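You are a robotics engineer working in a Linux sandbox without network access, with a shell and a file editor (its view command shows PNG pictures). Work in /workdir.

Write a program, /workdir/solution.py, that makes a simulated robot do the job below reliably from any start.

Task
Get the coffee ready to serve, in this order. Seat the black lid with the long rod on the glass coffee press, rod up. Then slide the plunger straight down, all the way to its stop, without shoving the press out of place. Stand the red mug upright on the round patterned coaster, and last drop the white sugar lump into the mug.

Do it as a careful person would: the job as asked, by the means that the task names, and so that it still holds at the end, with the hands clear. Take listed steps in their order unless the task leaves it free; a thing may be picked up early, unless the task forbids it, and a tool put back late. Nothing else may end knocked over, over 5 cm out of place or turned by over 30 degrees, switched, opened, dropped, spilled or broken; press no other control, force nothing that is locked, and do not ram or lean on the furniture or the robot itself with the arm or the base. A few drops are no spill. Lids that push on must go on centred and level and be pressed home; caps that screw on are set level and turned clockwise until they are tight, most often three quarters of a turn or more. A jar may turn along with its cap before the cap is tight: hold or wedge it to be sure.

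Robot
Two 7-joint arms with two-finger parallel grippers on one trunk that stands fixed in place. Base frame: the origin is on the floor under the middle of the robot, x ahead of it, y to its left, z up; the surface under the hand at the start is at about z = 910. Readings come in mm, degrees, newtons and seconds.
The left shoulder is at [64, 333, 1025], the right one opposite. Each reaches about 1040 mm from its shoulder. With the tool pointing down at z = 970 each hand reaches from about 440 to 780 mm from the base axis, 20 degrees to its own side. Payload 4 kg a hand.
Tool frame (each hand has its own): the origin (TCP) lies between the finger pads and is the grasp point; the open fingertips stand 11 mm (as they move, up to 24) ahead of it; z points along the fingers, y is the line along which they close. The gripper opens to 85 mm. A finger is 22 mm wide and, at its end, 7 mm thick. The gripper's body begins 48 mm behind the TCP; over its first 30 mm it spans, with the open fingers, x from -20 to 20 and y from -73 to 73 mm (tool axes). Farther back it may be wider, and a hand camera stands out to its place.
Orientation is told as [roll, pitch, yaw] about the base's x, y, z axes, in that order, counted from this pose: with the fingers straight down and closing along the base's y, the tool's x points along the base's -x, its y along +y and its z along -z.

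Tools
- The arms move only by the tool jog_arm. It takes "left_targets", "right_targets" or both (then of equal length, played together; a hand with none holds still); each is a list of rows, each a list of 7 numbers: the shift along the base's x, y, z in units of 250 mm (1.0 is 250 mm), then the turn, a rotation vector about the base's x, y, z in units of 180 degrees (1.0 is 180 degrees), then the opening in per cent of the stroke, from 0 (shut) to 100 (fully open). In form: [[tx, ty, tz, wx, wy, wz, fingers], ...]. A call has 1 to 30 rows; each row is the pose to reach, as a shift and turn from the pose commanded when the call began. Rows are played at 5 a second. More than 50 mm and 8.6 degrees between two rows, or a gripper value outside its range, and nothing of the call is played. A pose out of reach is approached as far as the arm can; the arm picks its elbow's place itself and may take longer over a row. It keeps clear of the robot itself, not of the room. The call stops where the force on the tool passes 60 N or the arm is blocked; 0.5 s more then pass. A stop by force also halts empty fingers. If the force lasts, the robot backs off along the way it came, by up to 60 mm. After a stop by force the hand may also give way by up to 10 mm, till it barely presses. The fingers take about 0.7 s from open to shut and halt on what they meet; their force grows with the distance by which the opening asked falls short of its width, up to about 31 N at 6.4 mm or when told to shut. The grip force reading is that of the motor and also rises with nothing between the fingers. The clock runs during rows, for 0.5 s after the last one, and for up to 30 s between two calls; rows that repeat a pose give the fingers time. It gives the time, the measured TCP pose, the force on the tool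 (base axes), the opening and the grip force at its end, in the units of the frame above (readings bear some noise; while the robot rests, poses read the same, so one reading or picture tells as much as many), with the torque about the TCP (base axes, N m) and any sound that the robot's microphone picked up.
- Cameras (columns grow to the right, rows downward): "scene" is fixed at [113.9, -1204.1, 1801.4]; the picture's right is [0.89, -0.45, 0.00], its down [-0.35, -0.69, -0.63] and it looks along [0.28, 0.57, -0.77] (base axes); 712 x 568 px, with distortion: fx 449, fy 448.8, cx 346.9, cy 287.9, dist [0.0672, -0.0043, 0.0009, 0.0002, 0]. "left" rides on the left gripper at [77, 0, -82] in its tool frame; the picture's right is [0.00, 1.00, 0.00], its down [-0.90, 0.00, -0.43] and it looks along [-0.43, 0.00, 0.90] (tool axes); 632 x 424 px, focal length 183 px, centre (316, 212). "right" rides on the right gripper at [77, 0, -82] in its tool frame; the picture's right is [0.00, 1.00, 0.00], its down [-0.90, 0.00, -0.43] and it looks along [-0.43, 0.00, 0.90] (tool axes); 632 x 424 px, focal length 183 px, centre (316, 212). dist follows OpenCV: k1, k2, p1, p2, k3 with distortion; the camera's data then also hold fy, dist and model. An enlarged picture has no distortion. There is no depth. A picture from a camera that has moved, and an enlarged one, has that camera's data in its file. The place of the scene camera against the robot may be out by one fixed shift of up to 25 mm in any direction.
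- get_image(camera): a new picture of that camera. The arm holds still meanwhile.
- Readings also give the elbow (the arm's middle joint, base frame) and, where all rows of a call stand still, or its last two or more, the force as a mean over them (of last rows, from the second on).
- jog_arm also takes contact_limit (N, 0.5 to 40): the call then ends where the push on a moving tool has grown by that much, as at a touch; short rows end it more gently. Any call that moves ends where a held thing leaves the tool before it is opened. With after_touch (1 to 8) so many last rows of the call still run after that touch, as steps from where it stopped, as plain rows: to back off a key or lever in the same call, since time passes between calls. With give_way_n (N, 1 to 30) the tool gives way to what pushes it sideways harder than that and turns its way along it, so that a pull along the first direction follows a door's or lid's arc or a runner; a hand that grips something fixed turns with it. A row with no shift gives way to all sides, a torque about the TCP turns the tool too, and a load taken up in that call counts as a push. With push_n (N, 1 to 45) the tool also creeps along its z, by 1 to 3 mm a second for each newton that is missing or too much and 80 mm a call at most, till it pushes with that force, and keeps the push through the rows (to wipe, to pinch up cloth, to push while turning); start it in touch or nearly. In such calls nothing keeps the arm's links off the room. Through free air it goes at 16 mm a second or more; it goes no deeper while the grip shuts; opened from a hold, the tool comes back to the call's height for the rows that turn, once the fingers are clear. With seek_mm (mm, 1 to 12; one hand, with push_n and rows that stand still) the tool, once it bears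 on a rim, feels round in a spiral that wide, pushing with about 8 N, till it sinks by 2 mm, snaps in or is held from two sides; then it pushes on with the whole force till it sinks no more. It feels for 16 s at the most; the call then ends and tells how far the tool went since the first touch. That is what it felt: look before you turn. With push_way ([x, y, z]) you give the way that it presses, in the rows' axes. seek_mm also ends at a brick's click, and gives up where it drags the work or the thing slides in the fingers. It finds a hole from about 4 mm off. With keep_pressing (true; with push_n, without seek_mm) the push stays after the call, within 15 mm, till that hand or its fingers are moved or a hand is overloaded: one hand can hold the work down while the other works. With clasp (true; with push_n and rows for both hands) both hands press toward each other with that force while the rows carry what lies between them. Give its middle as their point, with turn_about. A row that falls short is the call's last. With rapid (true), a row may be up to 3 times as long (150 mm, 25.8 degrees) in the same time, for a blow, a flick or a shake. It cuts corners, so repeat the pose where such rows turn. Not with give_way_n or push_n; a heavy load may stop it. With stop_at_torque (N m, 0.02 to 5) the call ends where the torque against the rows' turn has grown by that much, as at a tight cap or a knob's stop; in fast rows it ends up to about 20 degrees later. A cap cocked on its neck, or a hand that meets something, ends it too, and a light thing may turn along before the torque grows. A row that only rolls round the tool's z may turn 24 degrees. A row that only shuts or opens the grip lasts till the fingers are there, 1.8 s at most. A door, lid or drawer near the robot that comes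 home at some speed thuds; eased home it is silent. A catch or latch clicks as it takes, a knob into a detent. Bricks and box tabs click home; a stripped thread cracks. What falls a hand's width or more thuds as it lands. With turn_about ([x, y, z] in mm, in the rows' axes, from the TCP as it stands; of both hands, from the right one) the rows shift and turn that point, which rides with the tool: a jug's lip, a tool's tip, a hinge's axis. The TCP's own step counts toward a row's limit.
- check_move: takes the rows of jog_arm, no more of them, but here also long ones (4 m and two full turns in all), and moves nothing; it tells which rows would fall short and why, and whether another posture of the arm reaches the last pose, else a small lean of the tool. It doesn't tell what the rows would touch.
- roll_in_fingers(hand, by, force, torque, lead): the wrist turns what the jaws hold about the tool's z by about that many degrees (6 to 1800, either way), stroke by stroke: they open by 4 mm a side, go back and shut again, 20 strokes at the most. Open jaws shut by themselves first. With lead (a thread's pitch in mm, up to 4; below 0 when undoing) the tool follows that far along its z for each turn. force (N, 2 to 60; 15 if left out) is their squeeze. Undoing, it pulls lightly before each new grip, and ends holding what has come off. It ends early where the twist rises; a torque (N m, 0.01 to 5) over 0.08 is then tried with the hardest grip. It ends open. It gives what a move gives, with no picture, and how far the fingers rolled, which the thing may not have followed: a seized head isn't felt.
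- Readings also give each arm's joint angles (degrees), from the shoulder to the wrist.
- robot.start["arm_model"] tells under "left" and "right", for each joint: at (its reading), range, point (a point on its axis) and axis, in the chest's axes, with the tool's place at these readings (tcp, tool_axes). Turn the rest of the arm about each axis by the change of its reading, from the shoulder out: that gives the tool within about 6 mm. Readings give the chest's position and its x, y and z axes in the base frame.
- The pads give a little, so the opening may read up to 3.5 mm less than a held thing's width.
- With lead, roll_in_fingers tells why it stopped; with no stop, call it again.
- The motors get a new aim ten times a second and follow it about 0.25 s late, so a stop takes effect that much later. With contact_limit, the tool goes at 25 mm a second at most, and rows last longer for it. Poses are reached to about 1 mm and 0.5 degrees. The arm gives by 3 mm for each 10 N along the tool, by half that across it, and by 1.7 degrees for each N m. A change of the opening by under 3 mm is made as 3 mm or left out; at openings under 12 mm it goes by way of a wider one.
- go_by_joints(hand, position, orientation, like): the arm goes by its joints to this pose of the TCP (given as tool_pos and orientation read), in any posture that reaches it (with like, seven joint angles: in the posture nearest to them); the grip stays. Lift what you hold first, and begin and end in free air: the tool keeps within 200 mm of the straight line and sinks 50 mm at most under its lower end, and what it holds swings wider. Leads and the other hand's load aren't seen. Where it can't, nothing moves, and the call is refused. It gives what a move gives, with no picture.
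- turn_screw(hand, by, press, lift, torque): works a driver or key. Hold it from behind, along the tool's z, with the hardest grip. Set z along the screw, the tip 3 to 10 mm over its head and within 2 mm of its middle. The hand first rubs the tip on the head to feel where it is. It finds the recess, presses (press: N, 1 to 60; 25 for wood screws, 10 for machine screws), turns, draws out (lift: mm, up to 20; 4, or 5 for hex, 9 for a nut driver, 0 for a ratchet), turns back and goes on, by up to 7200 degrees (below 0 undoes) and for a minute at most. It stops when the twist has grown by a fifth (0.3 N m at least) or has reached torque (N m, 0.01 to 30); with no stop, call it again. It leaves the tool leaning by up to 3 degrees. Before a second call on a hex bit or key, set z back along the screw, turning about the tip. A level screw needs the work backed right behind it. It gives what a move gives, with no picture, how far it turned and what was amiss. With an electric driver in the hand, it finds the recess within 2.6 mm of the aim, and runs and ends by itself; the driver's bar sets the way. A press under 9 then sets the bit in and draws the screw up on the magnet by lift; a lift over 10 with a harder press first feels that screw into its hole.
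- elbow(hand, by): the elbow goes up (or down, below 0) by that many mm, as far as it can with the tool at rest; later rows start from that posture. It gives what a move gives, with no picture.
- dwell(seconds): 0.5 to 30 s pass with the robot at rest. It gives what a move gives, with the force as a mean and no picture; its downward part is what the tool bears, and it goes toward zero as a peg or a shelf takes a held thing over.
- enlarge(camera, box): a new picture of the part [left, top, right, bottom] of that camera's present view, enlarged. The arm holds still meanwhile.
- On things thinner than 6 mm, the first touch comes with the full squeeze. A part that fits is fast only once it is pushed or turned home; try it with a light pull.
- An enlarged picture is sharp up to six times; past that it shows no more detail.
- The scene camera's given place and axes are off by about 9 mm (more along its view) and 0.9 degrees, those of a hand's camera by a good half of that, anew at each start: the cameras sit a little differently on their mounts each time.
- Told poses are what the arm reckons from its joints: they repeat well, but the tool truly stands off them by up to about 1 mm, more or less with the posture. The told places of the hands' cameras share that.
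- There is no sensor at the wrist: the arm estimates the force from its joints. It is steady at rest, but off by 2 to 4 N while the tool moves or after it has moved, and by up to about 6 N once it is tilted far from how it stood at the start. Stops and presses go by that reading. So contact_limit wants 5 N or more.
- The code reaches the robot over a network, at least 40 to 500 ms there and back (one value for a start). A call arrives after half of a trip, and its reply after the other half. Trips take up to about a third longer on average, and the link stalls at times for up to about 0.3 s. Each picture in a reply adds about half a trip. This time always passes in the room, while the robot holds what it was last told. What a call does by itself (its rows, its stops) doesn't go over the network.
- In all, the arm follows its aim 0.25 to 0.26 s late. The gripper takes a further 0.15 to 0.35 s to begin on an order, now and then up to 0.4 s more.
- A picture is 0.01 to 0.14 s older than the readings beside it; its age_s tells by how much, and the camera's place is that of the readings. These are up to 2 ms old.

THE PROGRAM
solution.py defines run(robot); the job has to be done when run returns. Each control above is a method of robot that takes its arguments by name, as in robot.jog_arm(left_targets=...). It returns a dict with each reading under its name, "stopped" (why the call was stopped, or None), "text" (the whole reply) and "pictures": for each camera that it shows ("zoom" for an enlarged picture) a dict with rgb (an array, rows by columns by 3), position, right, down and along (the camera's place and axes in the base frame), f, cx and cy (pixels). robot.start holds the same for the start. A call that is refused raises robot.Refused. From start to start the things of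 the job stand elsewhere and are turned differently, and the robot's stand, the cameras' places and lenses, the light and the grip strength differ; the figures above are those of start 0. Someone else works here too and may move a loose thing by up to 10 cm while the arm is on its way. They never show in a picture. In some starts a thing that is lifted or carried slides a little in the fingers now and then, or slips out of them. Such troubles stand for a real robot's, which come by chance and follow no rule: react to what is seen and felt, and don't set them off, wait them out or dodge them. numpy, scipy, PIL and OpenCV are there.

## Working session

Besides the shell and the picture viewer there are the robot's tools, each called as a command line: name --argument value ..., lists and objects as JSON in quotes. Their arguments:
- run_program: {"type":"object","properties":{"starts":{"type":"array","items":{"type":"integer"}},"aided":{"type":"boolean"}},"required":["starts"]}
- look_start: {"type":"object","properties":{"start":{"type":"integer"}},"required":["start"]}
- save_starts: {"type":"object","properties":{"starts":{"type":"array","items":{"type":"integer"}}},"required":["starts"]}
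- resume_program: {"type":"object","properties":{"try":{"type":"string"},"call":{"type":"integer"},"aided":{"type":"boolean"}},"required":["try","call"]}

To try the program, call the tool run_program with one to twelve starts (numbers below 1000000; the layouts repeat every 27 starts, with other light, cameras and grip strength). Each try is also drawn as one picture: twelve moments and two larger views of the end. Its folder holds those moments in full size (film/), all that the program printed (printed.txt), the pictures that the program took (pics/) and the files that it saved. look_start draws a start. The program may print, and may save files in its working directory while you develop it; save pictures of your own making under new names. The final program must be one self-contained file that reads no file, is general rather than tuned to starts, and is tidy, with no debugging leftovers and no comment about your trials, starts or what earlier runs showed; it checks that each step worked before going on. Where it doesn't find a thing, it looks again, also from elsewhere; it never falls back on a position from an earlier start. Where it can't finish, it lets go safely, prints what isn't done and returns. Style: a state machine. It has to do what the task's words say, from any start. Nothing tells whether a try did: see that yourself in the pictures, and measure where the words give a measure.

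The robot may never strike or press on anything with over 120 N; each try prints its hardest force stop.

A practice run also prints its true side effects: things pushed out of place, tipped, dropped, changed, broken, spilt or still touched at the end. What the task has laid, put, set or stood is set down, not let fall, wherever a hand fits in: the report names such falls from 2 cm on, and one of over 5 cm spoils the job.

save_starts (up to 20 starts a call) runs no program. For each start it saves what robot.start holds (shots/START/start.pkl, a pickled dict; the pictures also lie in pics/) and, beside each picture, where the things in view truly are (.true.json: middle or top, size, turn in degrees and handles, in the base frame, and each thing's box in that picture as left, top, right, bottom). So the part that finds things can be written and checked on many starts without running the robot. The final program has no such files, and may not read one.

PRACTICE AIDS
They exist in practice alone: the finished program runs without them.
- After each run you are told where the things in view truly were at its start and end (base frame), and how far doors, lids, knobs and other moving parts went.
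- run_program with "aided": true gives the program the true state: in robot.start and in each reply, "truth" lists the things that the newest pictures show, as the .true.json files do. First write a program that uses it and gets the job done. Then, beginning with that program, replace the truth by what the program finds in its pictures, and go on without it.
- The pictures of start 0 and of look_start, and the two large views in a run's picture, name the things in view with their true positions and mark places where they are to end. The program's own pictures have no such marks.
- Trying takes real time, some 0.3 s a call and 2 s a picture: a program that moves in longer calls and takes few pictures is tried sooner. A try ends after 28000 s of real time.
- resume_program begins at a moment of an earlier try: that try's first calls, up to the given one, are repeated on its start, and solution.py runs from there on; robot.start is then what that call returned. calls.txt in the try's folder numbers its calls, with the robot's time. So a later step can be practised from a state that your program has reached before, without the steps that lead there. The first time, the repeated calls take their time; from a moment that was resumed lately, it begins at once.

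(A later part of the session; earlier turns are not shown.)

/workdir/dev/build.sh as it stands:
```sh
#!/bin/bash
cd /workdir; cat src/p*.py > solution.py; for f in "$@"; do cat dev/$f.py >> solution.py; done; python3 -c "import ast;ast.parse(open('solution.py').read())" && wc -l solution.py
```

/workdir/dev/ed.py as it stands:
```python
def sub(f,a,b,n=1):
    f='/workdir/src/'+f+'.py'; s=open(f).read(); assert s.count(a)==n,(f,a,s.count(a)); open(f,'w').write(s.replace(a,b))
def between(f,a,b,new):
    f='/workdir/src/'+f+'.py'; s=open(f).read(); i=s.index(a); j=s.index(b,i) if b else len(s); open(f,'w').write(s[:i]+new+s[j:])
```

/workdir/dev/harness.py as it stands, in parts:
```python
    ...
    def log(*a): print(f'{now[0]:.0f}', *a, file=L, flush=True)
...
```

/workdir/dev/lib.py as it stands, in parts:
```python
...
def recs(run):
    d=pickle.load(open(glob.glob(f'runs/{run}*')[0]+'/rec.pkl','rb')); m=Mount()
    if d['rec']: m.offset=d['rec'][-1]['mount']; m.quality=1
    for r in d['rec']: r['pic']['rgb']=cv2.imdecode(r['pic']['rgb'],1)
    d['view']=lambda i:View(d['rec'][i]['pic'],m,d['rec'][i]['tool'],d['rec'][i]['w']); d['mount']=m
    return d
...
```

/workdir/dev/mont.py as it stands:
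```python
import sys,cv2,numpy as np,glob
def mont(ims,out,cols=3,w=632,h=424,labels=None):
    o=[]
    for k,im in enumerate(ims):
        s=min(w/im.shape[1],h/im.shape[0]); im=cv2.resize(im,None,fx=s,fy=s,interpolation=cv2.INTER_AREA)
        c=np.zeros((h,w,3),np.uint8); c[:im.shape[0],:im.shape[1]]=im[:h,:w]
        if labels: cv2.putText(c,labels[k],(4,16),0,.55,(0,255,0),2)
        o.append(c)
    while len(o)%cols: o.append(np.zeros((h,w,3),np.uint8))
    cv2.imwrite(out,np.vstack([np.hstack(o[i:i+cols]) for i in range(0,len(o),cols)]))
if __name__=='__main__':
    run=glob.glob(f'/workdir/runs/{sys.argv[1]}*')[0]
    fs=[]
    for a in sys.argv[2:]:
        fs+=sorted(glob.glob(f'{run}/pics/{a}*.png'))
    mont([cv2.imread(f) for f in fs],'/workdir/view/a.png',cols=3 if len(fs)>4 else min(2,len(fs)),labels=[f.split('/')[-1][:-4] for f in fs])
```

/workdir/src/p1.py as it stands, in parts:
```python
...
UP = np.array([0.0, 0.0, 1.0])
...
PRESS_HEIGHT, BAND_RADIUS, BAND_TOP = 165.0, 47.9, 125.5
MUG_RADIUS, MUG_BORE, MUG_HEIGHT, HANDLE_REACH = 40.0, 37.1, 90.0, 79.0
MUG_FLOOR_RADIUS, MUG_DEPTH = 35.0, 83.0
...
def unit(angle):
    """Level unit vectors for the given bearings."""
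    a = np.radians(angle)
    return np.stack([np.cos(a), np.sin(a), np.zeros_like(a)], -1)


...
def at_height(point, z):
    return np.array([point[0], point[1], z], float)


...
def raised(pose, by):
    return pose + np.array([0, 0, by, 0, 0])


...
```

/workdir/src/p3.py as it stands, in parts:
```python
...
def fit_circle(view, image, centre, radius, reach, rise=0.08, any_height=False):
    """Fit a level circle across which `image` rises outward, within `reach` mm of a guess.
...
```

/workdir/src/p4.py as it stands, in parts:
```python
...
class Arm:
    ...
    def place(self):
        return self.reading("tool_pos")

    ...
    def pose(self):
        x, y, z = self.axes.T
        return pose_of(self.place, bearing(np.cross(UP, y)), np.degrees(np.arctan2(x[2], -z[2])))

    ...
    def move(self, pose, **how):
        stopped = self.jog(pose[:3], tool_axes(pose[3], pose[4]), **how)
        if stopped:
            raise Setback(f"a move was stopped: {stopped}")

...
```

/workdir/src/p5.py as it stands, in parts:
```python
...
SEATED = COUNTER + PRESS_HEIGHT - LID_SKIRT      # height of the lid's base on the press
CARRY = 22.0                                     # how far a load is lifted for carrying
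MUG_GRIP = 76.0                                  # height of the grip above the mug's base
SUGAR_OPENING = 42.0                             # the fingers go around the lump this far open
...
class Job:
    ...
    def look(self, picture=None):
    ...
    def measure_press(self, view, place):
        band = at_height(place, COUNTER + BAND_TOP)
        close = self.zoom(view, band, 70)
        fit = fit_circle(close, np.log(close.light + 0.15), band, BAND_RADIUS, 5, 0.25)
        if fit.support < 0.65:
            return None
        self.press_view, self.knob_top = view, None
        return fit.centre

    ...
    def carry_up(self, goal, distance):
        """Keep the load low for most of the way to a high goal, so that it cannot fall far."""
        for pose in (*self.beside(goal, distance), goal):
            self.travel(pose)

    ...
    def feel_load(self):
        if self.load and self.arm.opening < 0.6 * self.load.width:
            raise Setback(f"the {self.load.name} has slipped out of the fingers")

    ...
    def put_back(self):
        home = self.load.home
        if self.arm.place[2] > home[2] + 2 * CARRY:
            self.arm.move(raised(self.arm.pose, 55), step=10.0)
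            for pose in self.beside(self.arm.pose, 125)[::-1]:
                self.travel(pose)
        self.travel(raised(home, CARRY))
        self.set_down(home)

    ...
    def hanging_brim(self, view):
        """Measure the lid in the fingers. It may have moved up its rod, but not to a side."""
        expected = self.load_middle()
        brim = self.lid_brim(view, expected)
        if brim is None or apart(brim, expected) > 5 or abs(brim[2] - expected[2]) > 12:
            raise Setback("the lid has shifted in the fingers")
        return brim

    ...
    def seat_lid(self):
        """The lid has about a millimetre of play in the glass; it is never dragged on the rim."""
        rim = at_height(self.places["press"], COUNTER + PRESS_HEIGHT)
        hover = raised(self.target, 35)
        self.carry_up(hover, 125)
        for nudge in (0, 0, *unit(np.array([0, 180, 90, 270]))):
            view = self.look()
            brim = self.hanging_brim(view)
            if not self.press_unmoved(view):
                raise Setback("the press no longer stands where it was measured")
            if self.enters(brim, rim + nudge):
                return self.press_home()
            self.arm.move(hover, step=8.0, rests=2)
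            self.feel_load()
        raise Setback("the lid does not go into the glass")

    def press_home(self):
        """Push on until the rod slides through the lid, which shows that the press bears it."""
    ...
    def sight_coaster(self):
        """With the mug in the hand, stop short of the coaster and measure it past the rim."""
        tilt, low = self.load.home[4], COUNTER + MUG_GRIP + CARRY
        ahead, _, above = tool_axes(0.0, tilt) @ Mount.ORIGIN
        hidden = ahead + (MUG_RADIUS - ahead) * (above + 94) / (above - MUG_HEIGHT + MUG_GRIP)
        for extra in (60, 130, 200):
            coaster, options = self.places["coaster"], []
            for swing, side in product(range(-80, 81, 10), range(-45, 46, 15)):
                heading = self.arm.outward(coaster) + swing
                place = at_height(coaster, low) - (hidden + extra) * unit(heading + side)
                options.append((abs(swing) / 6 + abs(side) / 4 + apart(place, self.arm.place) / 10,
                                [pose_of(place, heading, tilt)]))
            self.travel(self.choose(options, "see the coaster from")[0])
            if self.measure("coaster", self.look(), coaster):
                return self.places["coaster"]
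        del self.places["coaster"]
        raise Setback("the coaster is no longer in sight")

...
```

View /workdir/view/a.png

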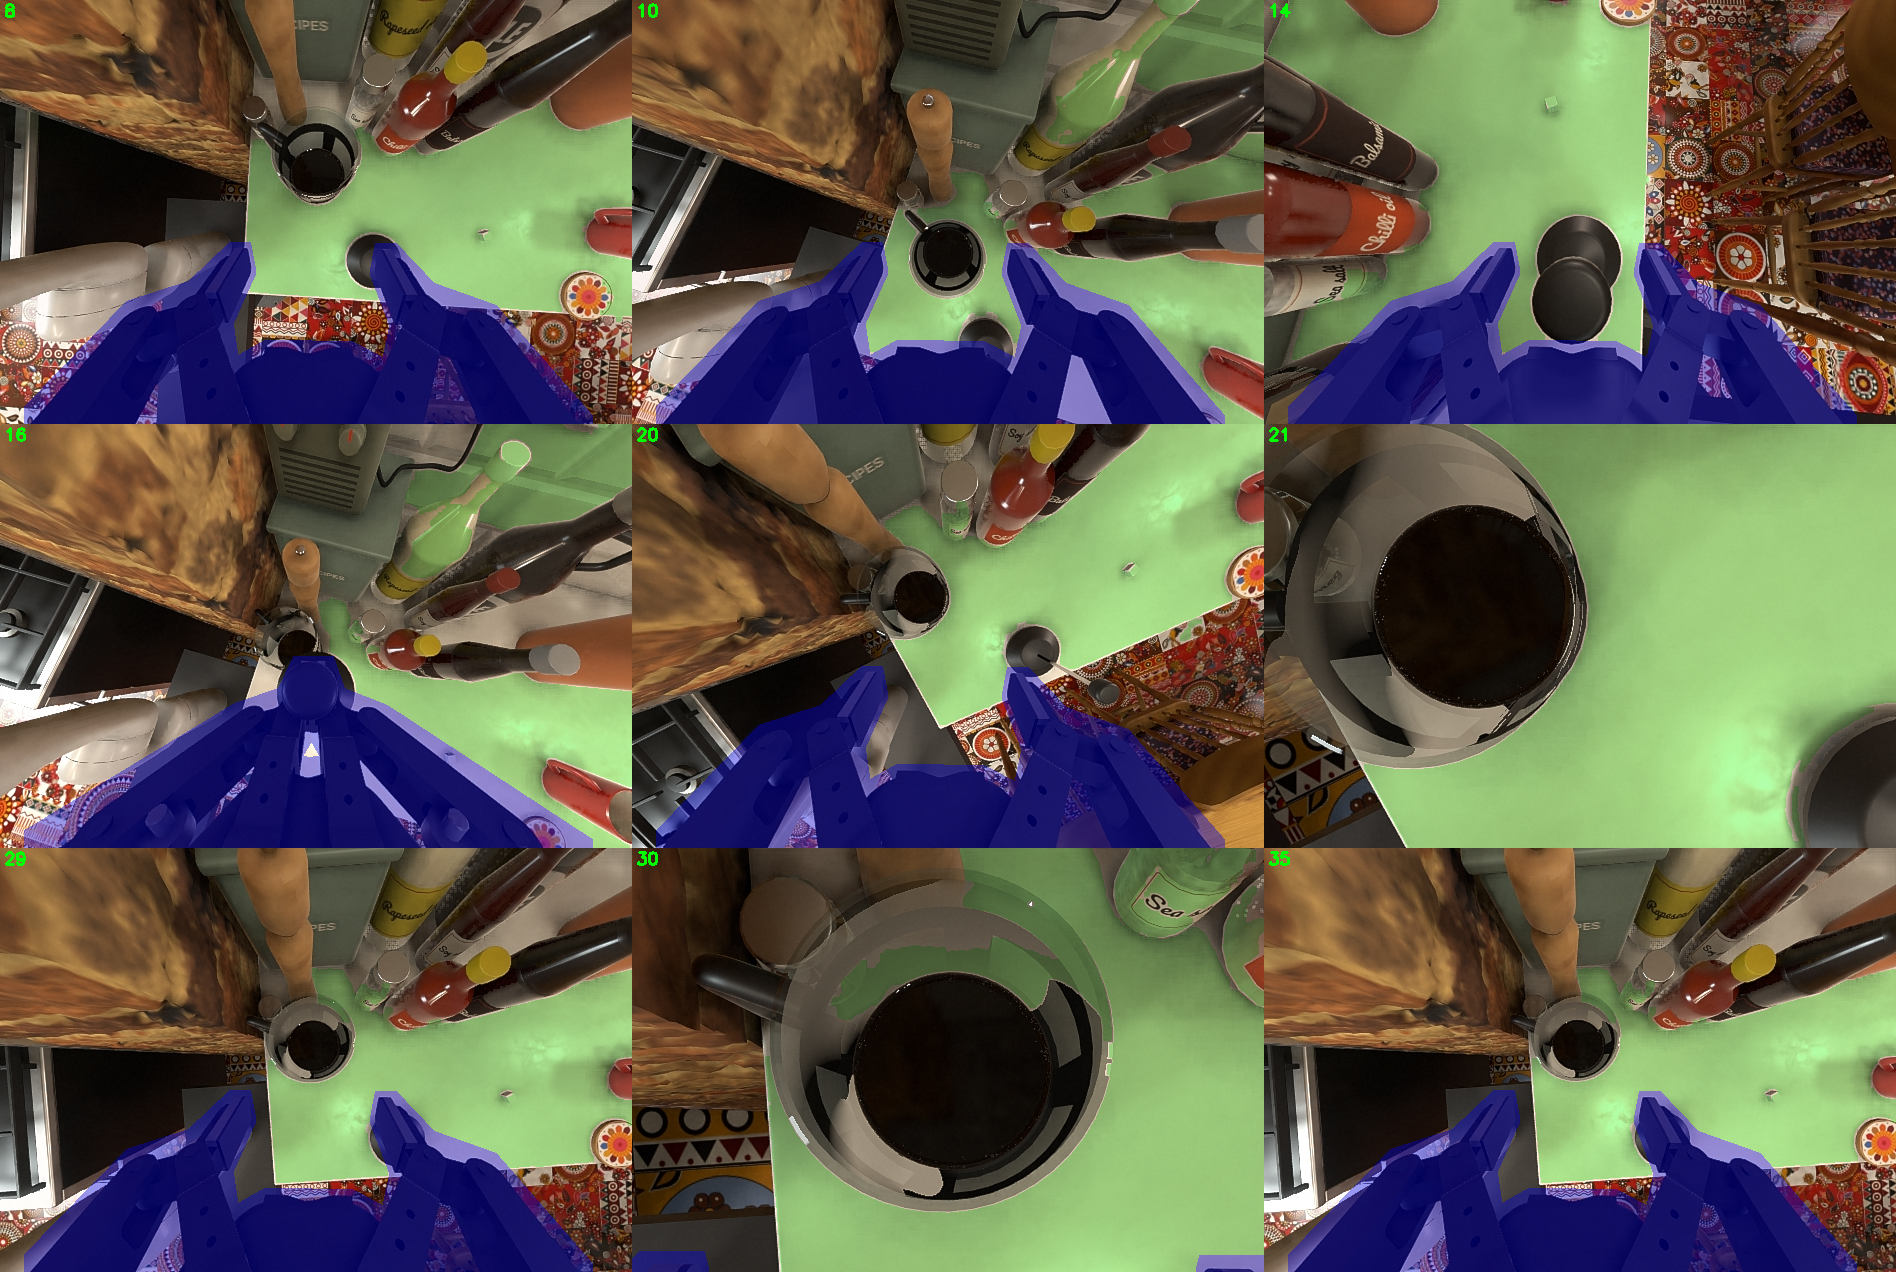

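```bash
cd /workdir && sed -n '/== pick_mug/,/== check_mug/p' runs/023_start53/log.txt | cut -c1-150 | sed -n 12,48p; grep -n "pic" runs/023_start53/log.txt | sed -n 28,48p | cut -c1-90
```

```text
137     jog [ 822.4  443.3 1070.9] F [-0. -0.  1.] w 85.0 q [  4  45  18  45   4  60 -29]  
140     jog [ 711.8  486.3 1093.1] F [-0.  1. -0.] w 85.0 q [  4  42  24  44   2  81 -49]  
141     go_ [ 711.7  486.6 1093.1] F [-0.  0.  0.] w 85.0 q [  0  41  11  43  12  81 -53]  
141 pic 27 [ 711.7  486.6 1093.1   60.5   24.8] f183 q0.98
141 measure mug True [730.8 518.3 910. ] err [ 0.4 -1.7]
141 route [ 711.7  486.6 1093.1   60.5   24.8] [ 730.8  518.3 1053.6   83.5   48. ]
144     jog [ 731.   518.2 1053.6] F [ 2. -2.  0.] w 85.0 q [ 12  53  27  42  26  80 -83]  
144 pic 28 [ 731.   518.2 1053.6   83.6   48.2] f183 q0.98
144 measure mug True [730.7 518.5 910. ] err [ 0.3 -1.5]
147     jog [ 731.3  518.  1029. ] F [ 1. -0.  1.] w 85.0 q [ 13  54  27  46  26  77 -86]  
150     jog [731.2 518.8 984.3] F [1. 1. 2.] w 85.0 q [ 14  56  28  50  26  72 -90] 8 
150 pic 29 [731.2 518.8 984.3  83.6  48.1] f183 q0.98
152     jog [731.1 518.8 984.8] F [1. 1. 2.] w 80.3 q [ 14  56  28  50  26  72 -90]  
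154     jog [ 730.9  518.7 1008. ] F [1. 0. 2.] w 80.0 q [ 13  55  28  48  26  74 -88]  
154 == place_mug
154 route [ 730.9  518.7 1008.    83.5   48.2] [ 776.   386.5 1008.     4.3   48.1]
157     jog [ 745.4  474.2 1008.1] F [2. 3. 3.] w 80.0 q [ 18  42  25  74  35  45 -81]  
159     jog [ 760.7  429.5 1008.2] F [-1.  2.  3.] w 80.0 q [ 12  34  17  87  40  22 -64]  
161     go_ [ 760.2  429.1 1008.2] F [-2.  0.  1.] w 80.0 q [ 21  36  32  88  16  19 -45]  
163     jog [ 776.8  388.2 1008.2] F [-1.  2.  1.] w 80.0 q [ -9  32  -6  90  18  10 -16]  
165     go_ [ 775.6  386.7 1008.2] F [-1.  3.  1.] w 80.0 q [-5 32 -1 90  2 10 -1]  
165 pic 30 [ 775.6  386.7 1008.2    4.5   48.2] f183 q0.98
165 measure coaster True [928.1 398.9 910. ] err [-1.9 -0.1]
165 route [ 775.6  386.7 1008.2    4.5   48.2] [ 928.1  398.9 1008.     4.4   48.1]
165 TRUTH moved coaster [930. 399. 913.] -> [1018.  403.  913.]
170     jog [ 928.1  398.7 1007.7] F [-2.  1. -2.] w 80.0 q [-5 52 -1 50  1 30  0]  
170 pic 31 [ 928.1  398.7 1007.7    4.5   48.1] f183 q0.98
172     jog [ 922.4  398.3 1027.9] F [-0.  2. -4.] w 80.0 q [-5 51 -1 50  1 31  0]  
174     jog [ 922.6  398.3 1010.2] F [-0.  1. -3.] w 80.0 q [-5 51 -1 52  1 29 -1] 7 
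176     jog [ 922.   398.2 1010.3] F [-1.  1. -1.] w 85.0 q [-5 51 -1 52  1 29 -1]  
179     jog [ 921.5  398.2 1064.8] F [-1.  1.  0.] w 85.0 q [-5 50 -1 45  1 37  0]  
179 == check_mug
180 == pick_mug
180 route [ 911.6  398.  1087.5    4.1   44.9] [ 913.1  398.4 1087.9    4.4   45. ]
182     jog [ 912.9  398.4 1087.1] F [-0.  1.  1.] w 85.0 q [-5 50 -2 38  1 47  0]  
182 pic 33 [ 912.9  398.4 1087.1    4.1   44.8] f183 q0.98
182 measure mug True [929.7 399.9 910. ] err [-1.  -1.1]
101:121 == pick_mug
109:134 pic 26 [ 933.5  400.1 1048.4    4.3   45. ] f183 q0.98
115:141 pic 27 [ 711.7  486.6 1093.1   60.5   24.8] f183 q0.98
119:144 pic 28 [ 731.   518.2 1053.6   83.6   48.2] f183 q0.98
123:150 pic 29 [731.2 518.8 984.3  83.6  48.1] f183 q0.98
133:165 pic 30 [ 775.6  386.7 1008.2    4.5   48.2] f183 q0.98
138:170 pic 31 [ 928.1  398.7 1007.7    4.5   48.1] f183 q0.98
146:180 pic 32 [ 911.6  398.  1087.5    4.1   44.9] f183 q0.98
148:180 == pick_mug
151:182 pic 33 [ 912.9  398.4 1087.1    4.1   44.8] f183 q0.98
155:185 pic 34 [ 929.7  399.6 1053.9    4.5   48.2] f183 q0.98
158:185 pic 35 [ 929.7  399.6 1053.9    4.5   48.2] f183 q0.98
162:191 pic 36 [929.9 399.6 984.3   4.5  48.2] f183 q0.98
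168:199 pic 37 [ 778.4  360.5 1007.6   14.4   48.2] f183 q0.98
179:213 pic 38 [ 883.8  455.1 1199.9   24.6   54.8] f183 q0.98
183:217 pic 39 [ 712.1  476.3 1199.3   42.9   35. ] f183 q0.98
189:225 pic 40 [ 471.5  460.4 1203.6   49.8   24.8] f183 q0.98
191:225 == pick_mug
196:235 pic 41 [ 913.5  398.4 1087.4    4.1   45.1] f183 q0.98
201:239 pic 42 [ 930.1  399.4 1054.1    4.6   59.9] f183 q0.98
205:241 pic 43 [ 930.3  400.2 1054.5    4.2   64.2] f183 q0.98
```

```bash
cd /workdir && python - <<'E'
exec(open('dev/lib.py').read())
d=recs('023_start53')
mont([d['rec'][i]['pic']['rgb'][...,::-1] for i in (29,30,31,32)],'view/a.png',2,632,424,['29','30','31','32'])
for i in (29,30,31):
    v=d['view'](i); r=d['rec'][i]; tcp=r['tool'][0]
    for dz in (14,0,-10):
        f=fit_circle(v,v.red,tcp+UP*dz,MUG_BORE,8,any_height=True)
        fl=fit_circle(v,np.log(v.light+.05),f.centre-MUG_DEPTH*UP,MUG_FLOOR_RADIUS,15,any_height=True)
        print(i,dz,f.centre-tcp,round(f.support,2),fl.centre-tcp,round(fl.support,2))
E
ls runs/023_start53; sed -n '/== place_mug/,+3p' runs/023_start53/log.txt | head -1 >/dev/null; grep -n "" runs/023_start53/calls.txt | sed -n 88,100p | cut -c1-160
```

```text
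29 14 [-0.32 -0.08 13.58] 1.03 [ -0.47  -0.22 -71.28] 1.0
29 0 [-0.32 -0.08 13.58] 1.03 [ -0.47  -0.22 -71.28] 1.0
29 -10 [-0.32 -0.08 13.58] 1.03 [ -0.47  -0.22 -71.28] 1.0
30 14 [ 6.9   0.68 -9.51] 0.98 [  6.86   1.03 -94.18] 0.98
30 0 [ 6.9   0.68 -9.51] 0.98 [  6.86   1.03 -94.18] 0.98
30 -10 [ 6.9   0.68 -9.51] 0.98 [  6.86   1.03 -94.18] 0.98
31 14 [ 6.38  0.59 -8.84] 0.98 [  5.95   0.71 -93.57] 0.98
31 0 [ 6.38  0.59 -8.84] 0.98 [  5.95   0.71 -93.56] 0.98
31 -10 [ 6.38  0.59 -8.84] 0.98 [  5.95   0.71 -93.57] 0.98
calls.txt
film
film.png
log.txt
pics
printed.txt
rec.pkl
solution.py
88:88 161.1 s go_by_joints
89:89 163.1 s jog_arm
90:90 164.8 s go_by_joints
91:91 165.0 s get_image
92:92 169.7 s jog_arm
93:93 169.8 s get_image
94:94 171.7 s jog_arm
95:95 173.6 s jog_arm
96:96 175.8 s jog_arm
97:97 178.6 s jog_arm
98:98 180.0 s jog_arm
99:99 180.1 s get_image
100:100 182.3 s jog_arm
```

View /workdir/view/a.png

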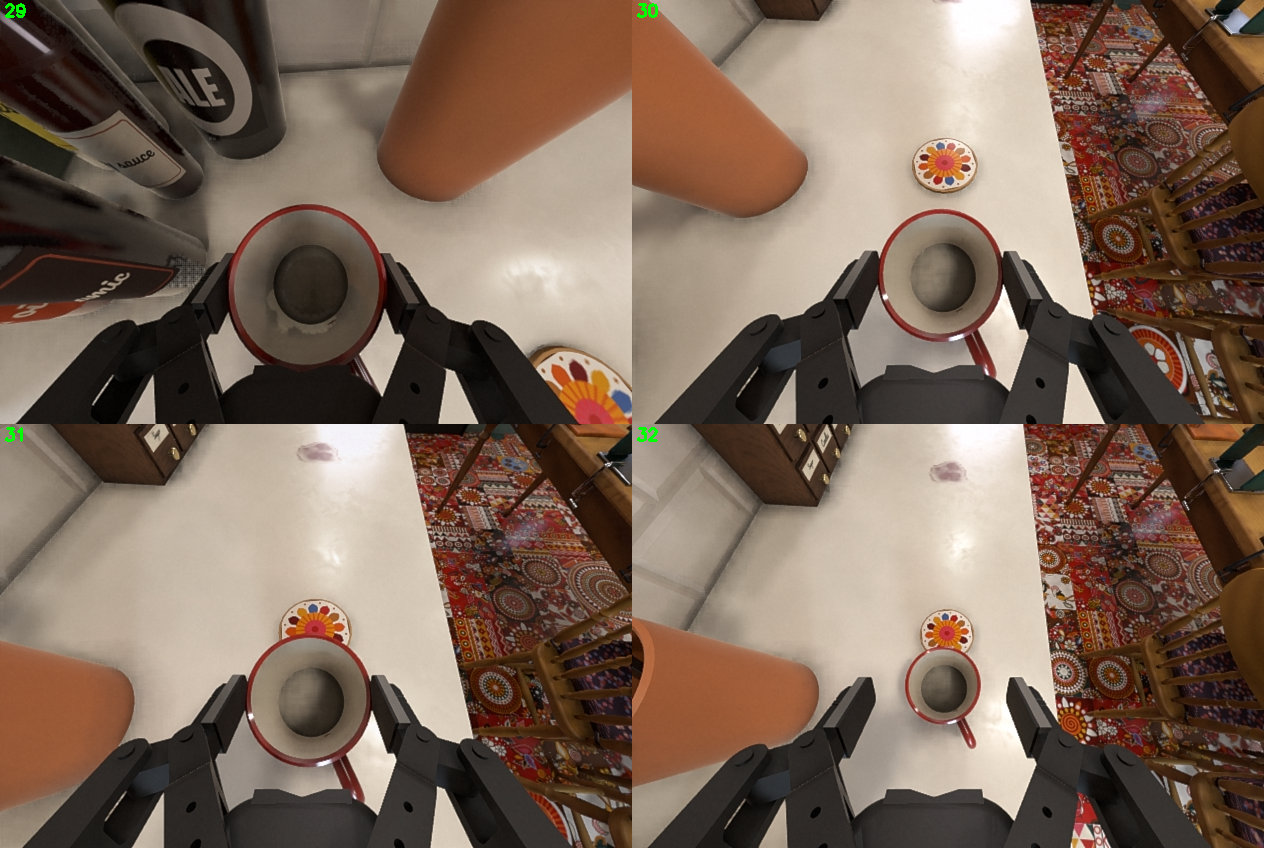

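```bash
cd /workdir
python - <<'E'
exec(open('dev/lib.py').read())
for run,idx in (('023_start55',(9,11,21,22,30,31,36)),('022_start13',(9,13,15)),('023_start50',(9,11)),('023_start43',(9,11))):
    d=recs(run)
    for i in idx:
        v=d['view'](i); T=d['rec'][i]['T']
        p=T['press'] if not(run.endswith('55') and i>16) else np.array([281,556,0])-24.5*unit(156)
        out=[]
        for R,z in((44,985),(44,970),(44,1000)):
            f=fit_circle(v,np.log(v.light+.15),at_height(p,z),R,8,.25,any_height=True); out.append((f.centre-at_height(p,0),round(f.support,2)))
        b=fit_circle(v,np.log(v.light+.15),at_height(p,910+BAND_TOP),BAND_RADIUS,5,.25)
        print(run,i,round(v.f),v.pose()[0]-at_height(p,0),*out,'band',(b.centre-p)[:2],round(b.support,2))
E
grep -h "TRUTH moved" runs/0{19,20,21,22,23}*/log.txt | awk '{print $4}' | sort | uniq -c
```

```text
023_start55 9 721 [   4.67  -60.09 1266.33] (array([ -0.93,  -5.68, 976.06]), np.float64(0.84)) (array([ -0.93,  -5.68, 976.05]), np.float64(0.84)) (array([   2.4 ,   -0.74, 1040.07]), np.float64(0.43)) band [-1.38  1.37] 0.9
023_start55 11 813 [  -3.26   19.42 1303.8 ] (array([ -2.38,   3.22, 979.83]), np.float64(0.73)) (array([ -2.38,   3.23, 979.84]), np.float64(0.72)) (array([ -2.38,   3.22, 979.83]), np.float64(0.73)) band [-1.71  1.13] 0.98
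023_start55 21 700 [  40.82  -28.87 1266.18] (array([ -1.3 ,   0.22, 950.92]), np.float64(0.98)) (array([ -1.3 ,   0.22, 950.92]), np.float64(0.98)) (array([   4.31,    3.27, 1013.68]), np.float64(0.34)) band [-0.7  -0.01] 0.62
023_start55 22 798 [  40.82  -28.87 1266.18] (array([   8.75,   -3.85, 1260.66]), np.float64(0.06)) (array([  26.  ,    1.59, 1068.73]), np.float64(0.27)) (array([   0.,   -0., 1000.]), np.float64(0.0)) band [-0.85 -0.17] 0.6
023_start55 30 704 [   6.16  -21.87 1266.4 ] (array([  0.67,  -2.11, 965.63]), np.float64(0.62)) (array([  0.69,  -2.1 , 965.53]), np.float64(0.62)) (array([   7.56,    0.33, 1009.68]), np.float64(0.4)) band [-0.95  0.35] 0.57
023_start55 31 698 [   6.16  -21.87 1266.4 ] (array([  0.68,  -2.11, 965.15]), np.float64(0.66)) (array([  0.69,  -2.1 , 965.11]), np.float64(0.66)) (array([   7.59,   -2.75, 1001.5 ]), np.float64(0.41)) band [-0.96  0.36] 0.56
023_start55 36 698 [   3.79  -24.05 1266.14] (array([  0.53,  -2.36, 965.83]), np.float64(0.63)) (array([  0.53,  -2.37, 965.79]), np.float64(0.64)) (array([   7.47,   -1.61, 1007.05]), np.float64(0.39)) band [-0.85  0.3 ] 0.6
022_start13 9 750 [ -66.71  -79.34 1260.03] (array([  -1.11,   -0.94, 1025.51]), np.float64(0.37)) (array([ -7.4 ,  -8.52, 976.88]), np.float64(0.79)) (array([  -3.07,   -3.65, 1039.12]), np.float64(0.43)) band [0.01 0.91] 0.91
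022_start13 13 740 [ -98.43   17.56 1259.38] (array([  -5.19,    1.31, 1039.46]), np.float64(0.47)) (array([ -6.51,   1.53, 967.73]), np.float64(0.6)) (array([  -5.36,    1.34, 1040.26]), np.float64(0.48)) band [ 0.31 -0.1 ] 0.88
022_start13 15 790 [  15.53    7.6  1296.82] (array([  2.27,   1.2 , 979.8 ]), np.float64(0.72)) (array([  2.27,   1.2 , 979.8 ]), np.float64(0.72)) (array([  2.27,   1.2 , 979.81]), np.float64(0.72)) band [0.3  0.12] 0.96
023_start50 9 679 [  -0.75  -43.08 1256.46] (array([ -0.08,  -4.57, 974.32]), np.float64(0.67)) (array([ -0.08,  -4.57, 974.31]), np.float64(0.67)) (array([ -0.08,  -4.58, 974.31]), np.float64(0.66)) band [0.07 0.34] 0.93
023_start50 11 774 [  -1.19   13.8  1292.66] (array([ -0.21,   2.15, 978.29]), np.float64(0.55)) (array([ -1.16,  -0.6 , 964.11]), np.float64(0.42)) (array([ -0.21,   2.15, 978.3 ]), np.float64(0.55)) band [-0.08  0.78] 0.96
023_start43 9 750 [-105.37  -11.12 1259.4 ] (array([  -6.63,   -0.2 , 1039.55]), np.float64(0.48)) (array([ -8.63,  -0.54, 966.95]), np.float64(0.6)) (array([  -7.01,   -0.37, 1041.31]), np.float64(0.48)) band [-1.56  0.32] 0.88
023_start43 11 790 [  11.98    5.79 1296.2 ] (array([  0.96,   0.55, 978.44]), np.float64(0.74)) (array([  0.96,   0.55, 978.44]), np.float64(0.74)) (array([  0.96,   0.55, 978.44]), np.float64(0.74)) band [-0.2   0.01] 0.95
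      1 coaster
      3 lid
      6 mug
     65 rod
      2 sugar
```

```bash
cd /workdir && python - <<'E'
exec(open('dev/ed.py').read())
sub('p5','''        if fit.support < 0.65:
            return None
        self.press_view''','''        if fit.support < 0.5:
            return None
        self.press_view''')
sub('p5','''CARRY = 22.0                                     # how far a load is lifted for carrying
''','''CARRY = 40.0                                     # a load that slides down still clears flat things
''')
sub('p5','if self.arm.place[2] > home[2] + 2 * CARRY:','if self.arm.place[2] > home[2] + CARRY + 20:')
sub('p5','''        self.carry_up(hover, 125)
        for nudge in (0, 0, *unit(np.array([0, 180, 90, 270]))):
            view = self.look()
''','''        self.carry_up(raised(hover, 22), 125)
        self.hanging_brim(self.look())
        for nudge in (0, 0, *unit(np.array([0, 180, 90, 270]))):
            self.arm.move(hover, step=8.0, rests=2)
            self.feel_load()
            view = self.look()
''')
sub('p5','''                return self.press_home()
            self.arm.move(hover, step=8.0, rests=2)
            self.feel_load()
''','''                return self.press_home()
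''')
sub('p5','''        hidden = ahead + (MUG_RADIUS - ahead) * (above + 94) / (above - MUG_HEIGHT + MUG_GRIP)
''','''        to_coaster, to_rim = above + MUG_GRIP + CARRY, above + MUG_GRIP - MUG_HEIGHT
        hidden = ahead + (MUG_RADIUS - ahead) * to_coaster / to_rim
''')
E
dev/build.sh harness; python -c "import solution"; grep -n "CARRY" src/p5.py
```

```text
1535 solution.py
5:CARRY = 40.0                                     # a load that slides down still clears flat things
303:        swing, low = goal[3] - self.arm.outward(goal), self.load.home[2] + CARRY
337:        self.arm.move(raised(pose, CARRY), step=12.0, rests=2)
358:        if self.arm.place[2] > home[2] + CARRY + 20:
362:        self.travel(raised(home, CARRY))
598:        tilt, low = self.load.home[4], COUNTER + MUG_GRIP + CARRY
600:        to_coaster, to_rim = above + MUG_GRIP + CARRY, above + MUG_GRIP - MUG_HEIGHT
630:        self.travel(raised(pose, CARRY - COASTER_HEIGHT))
```

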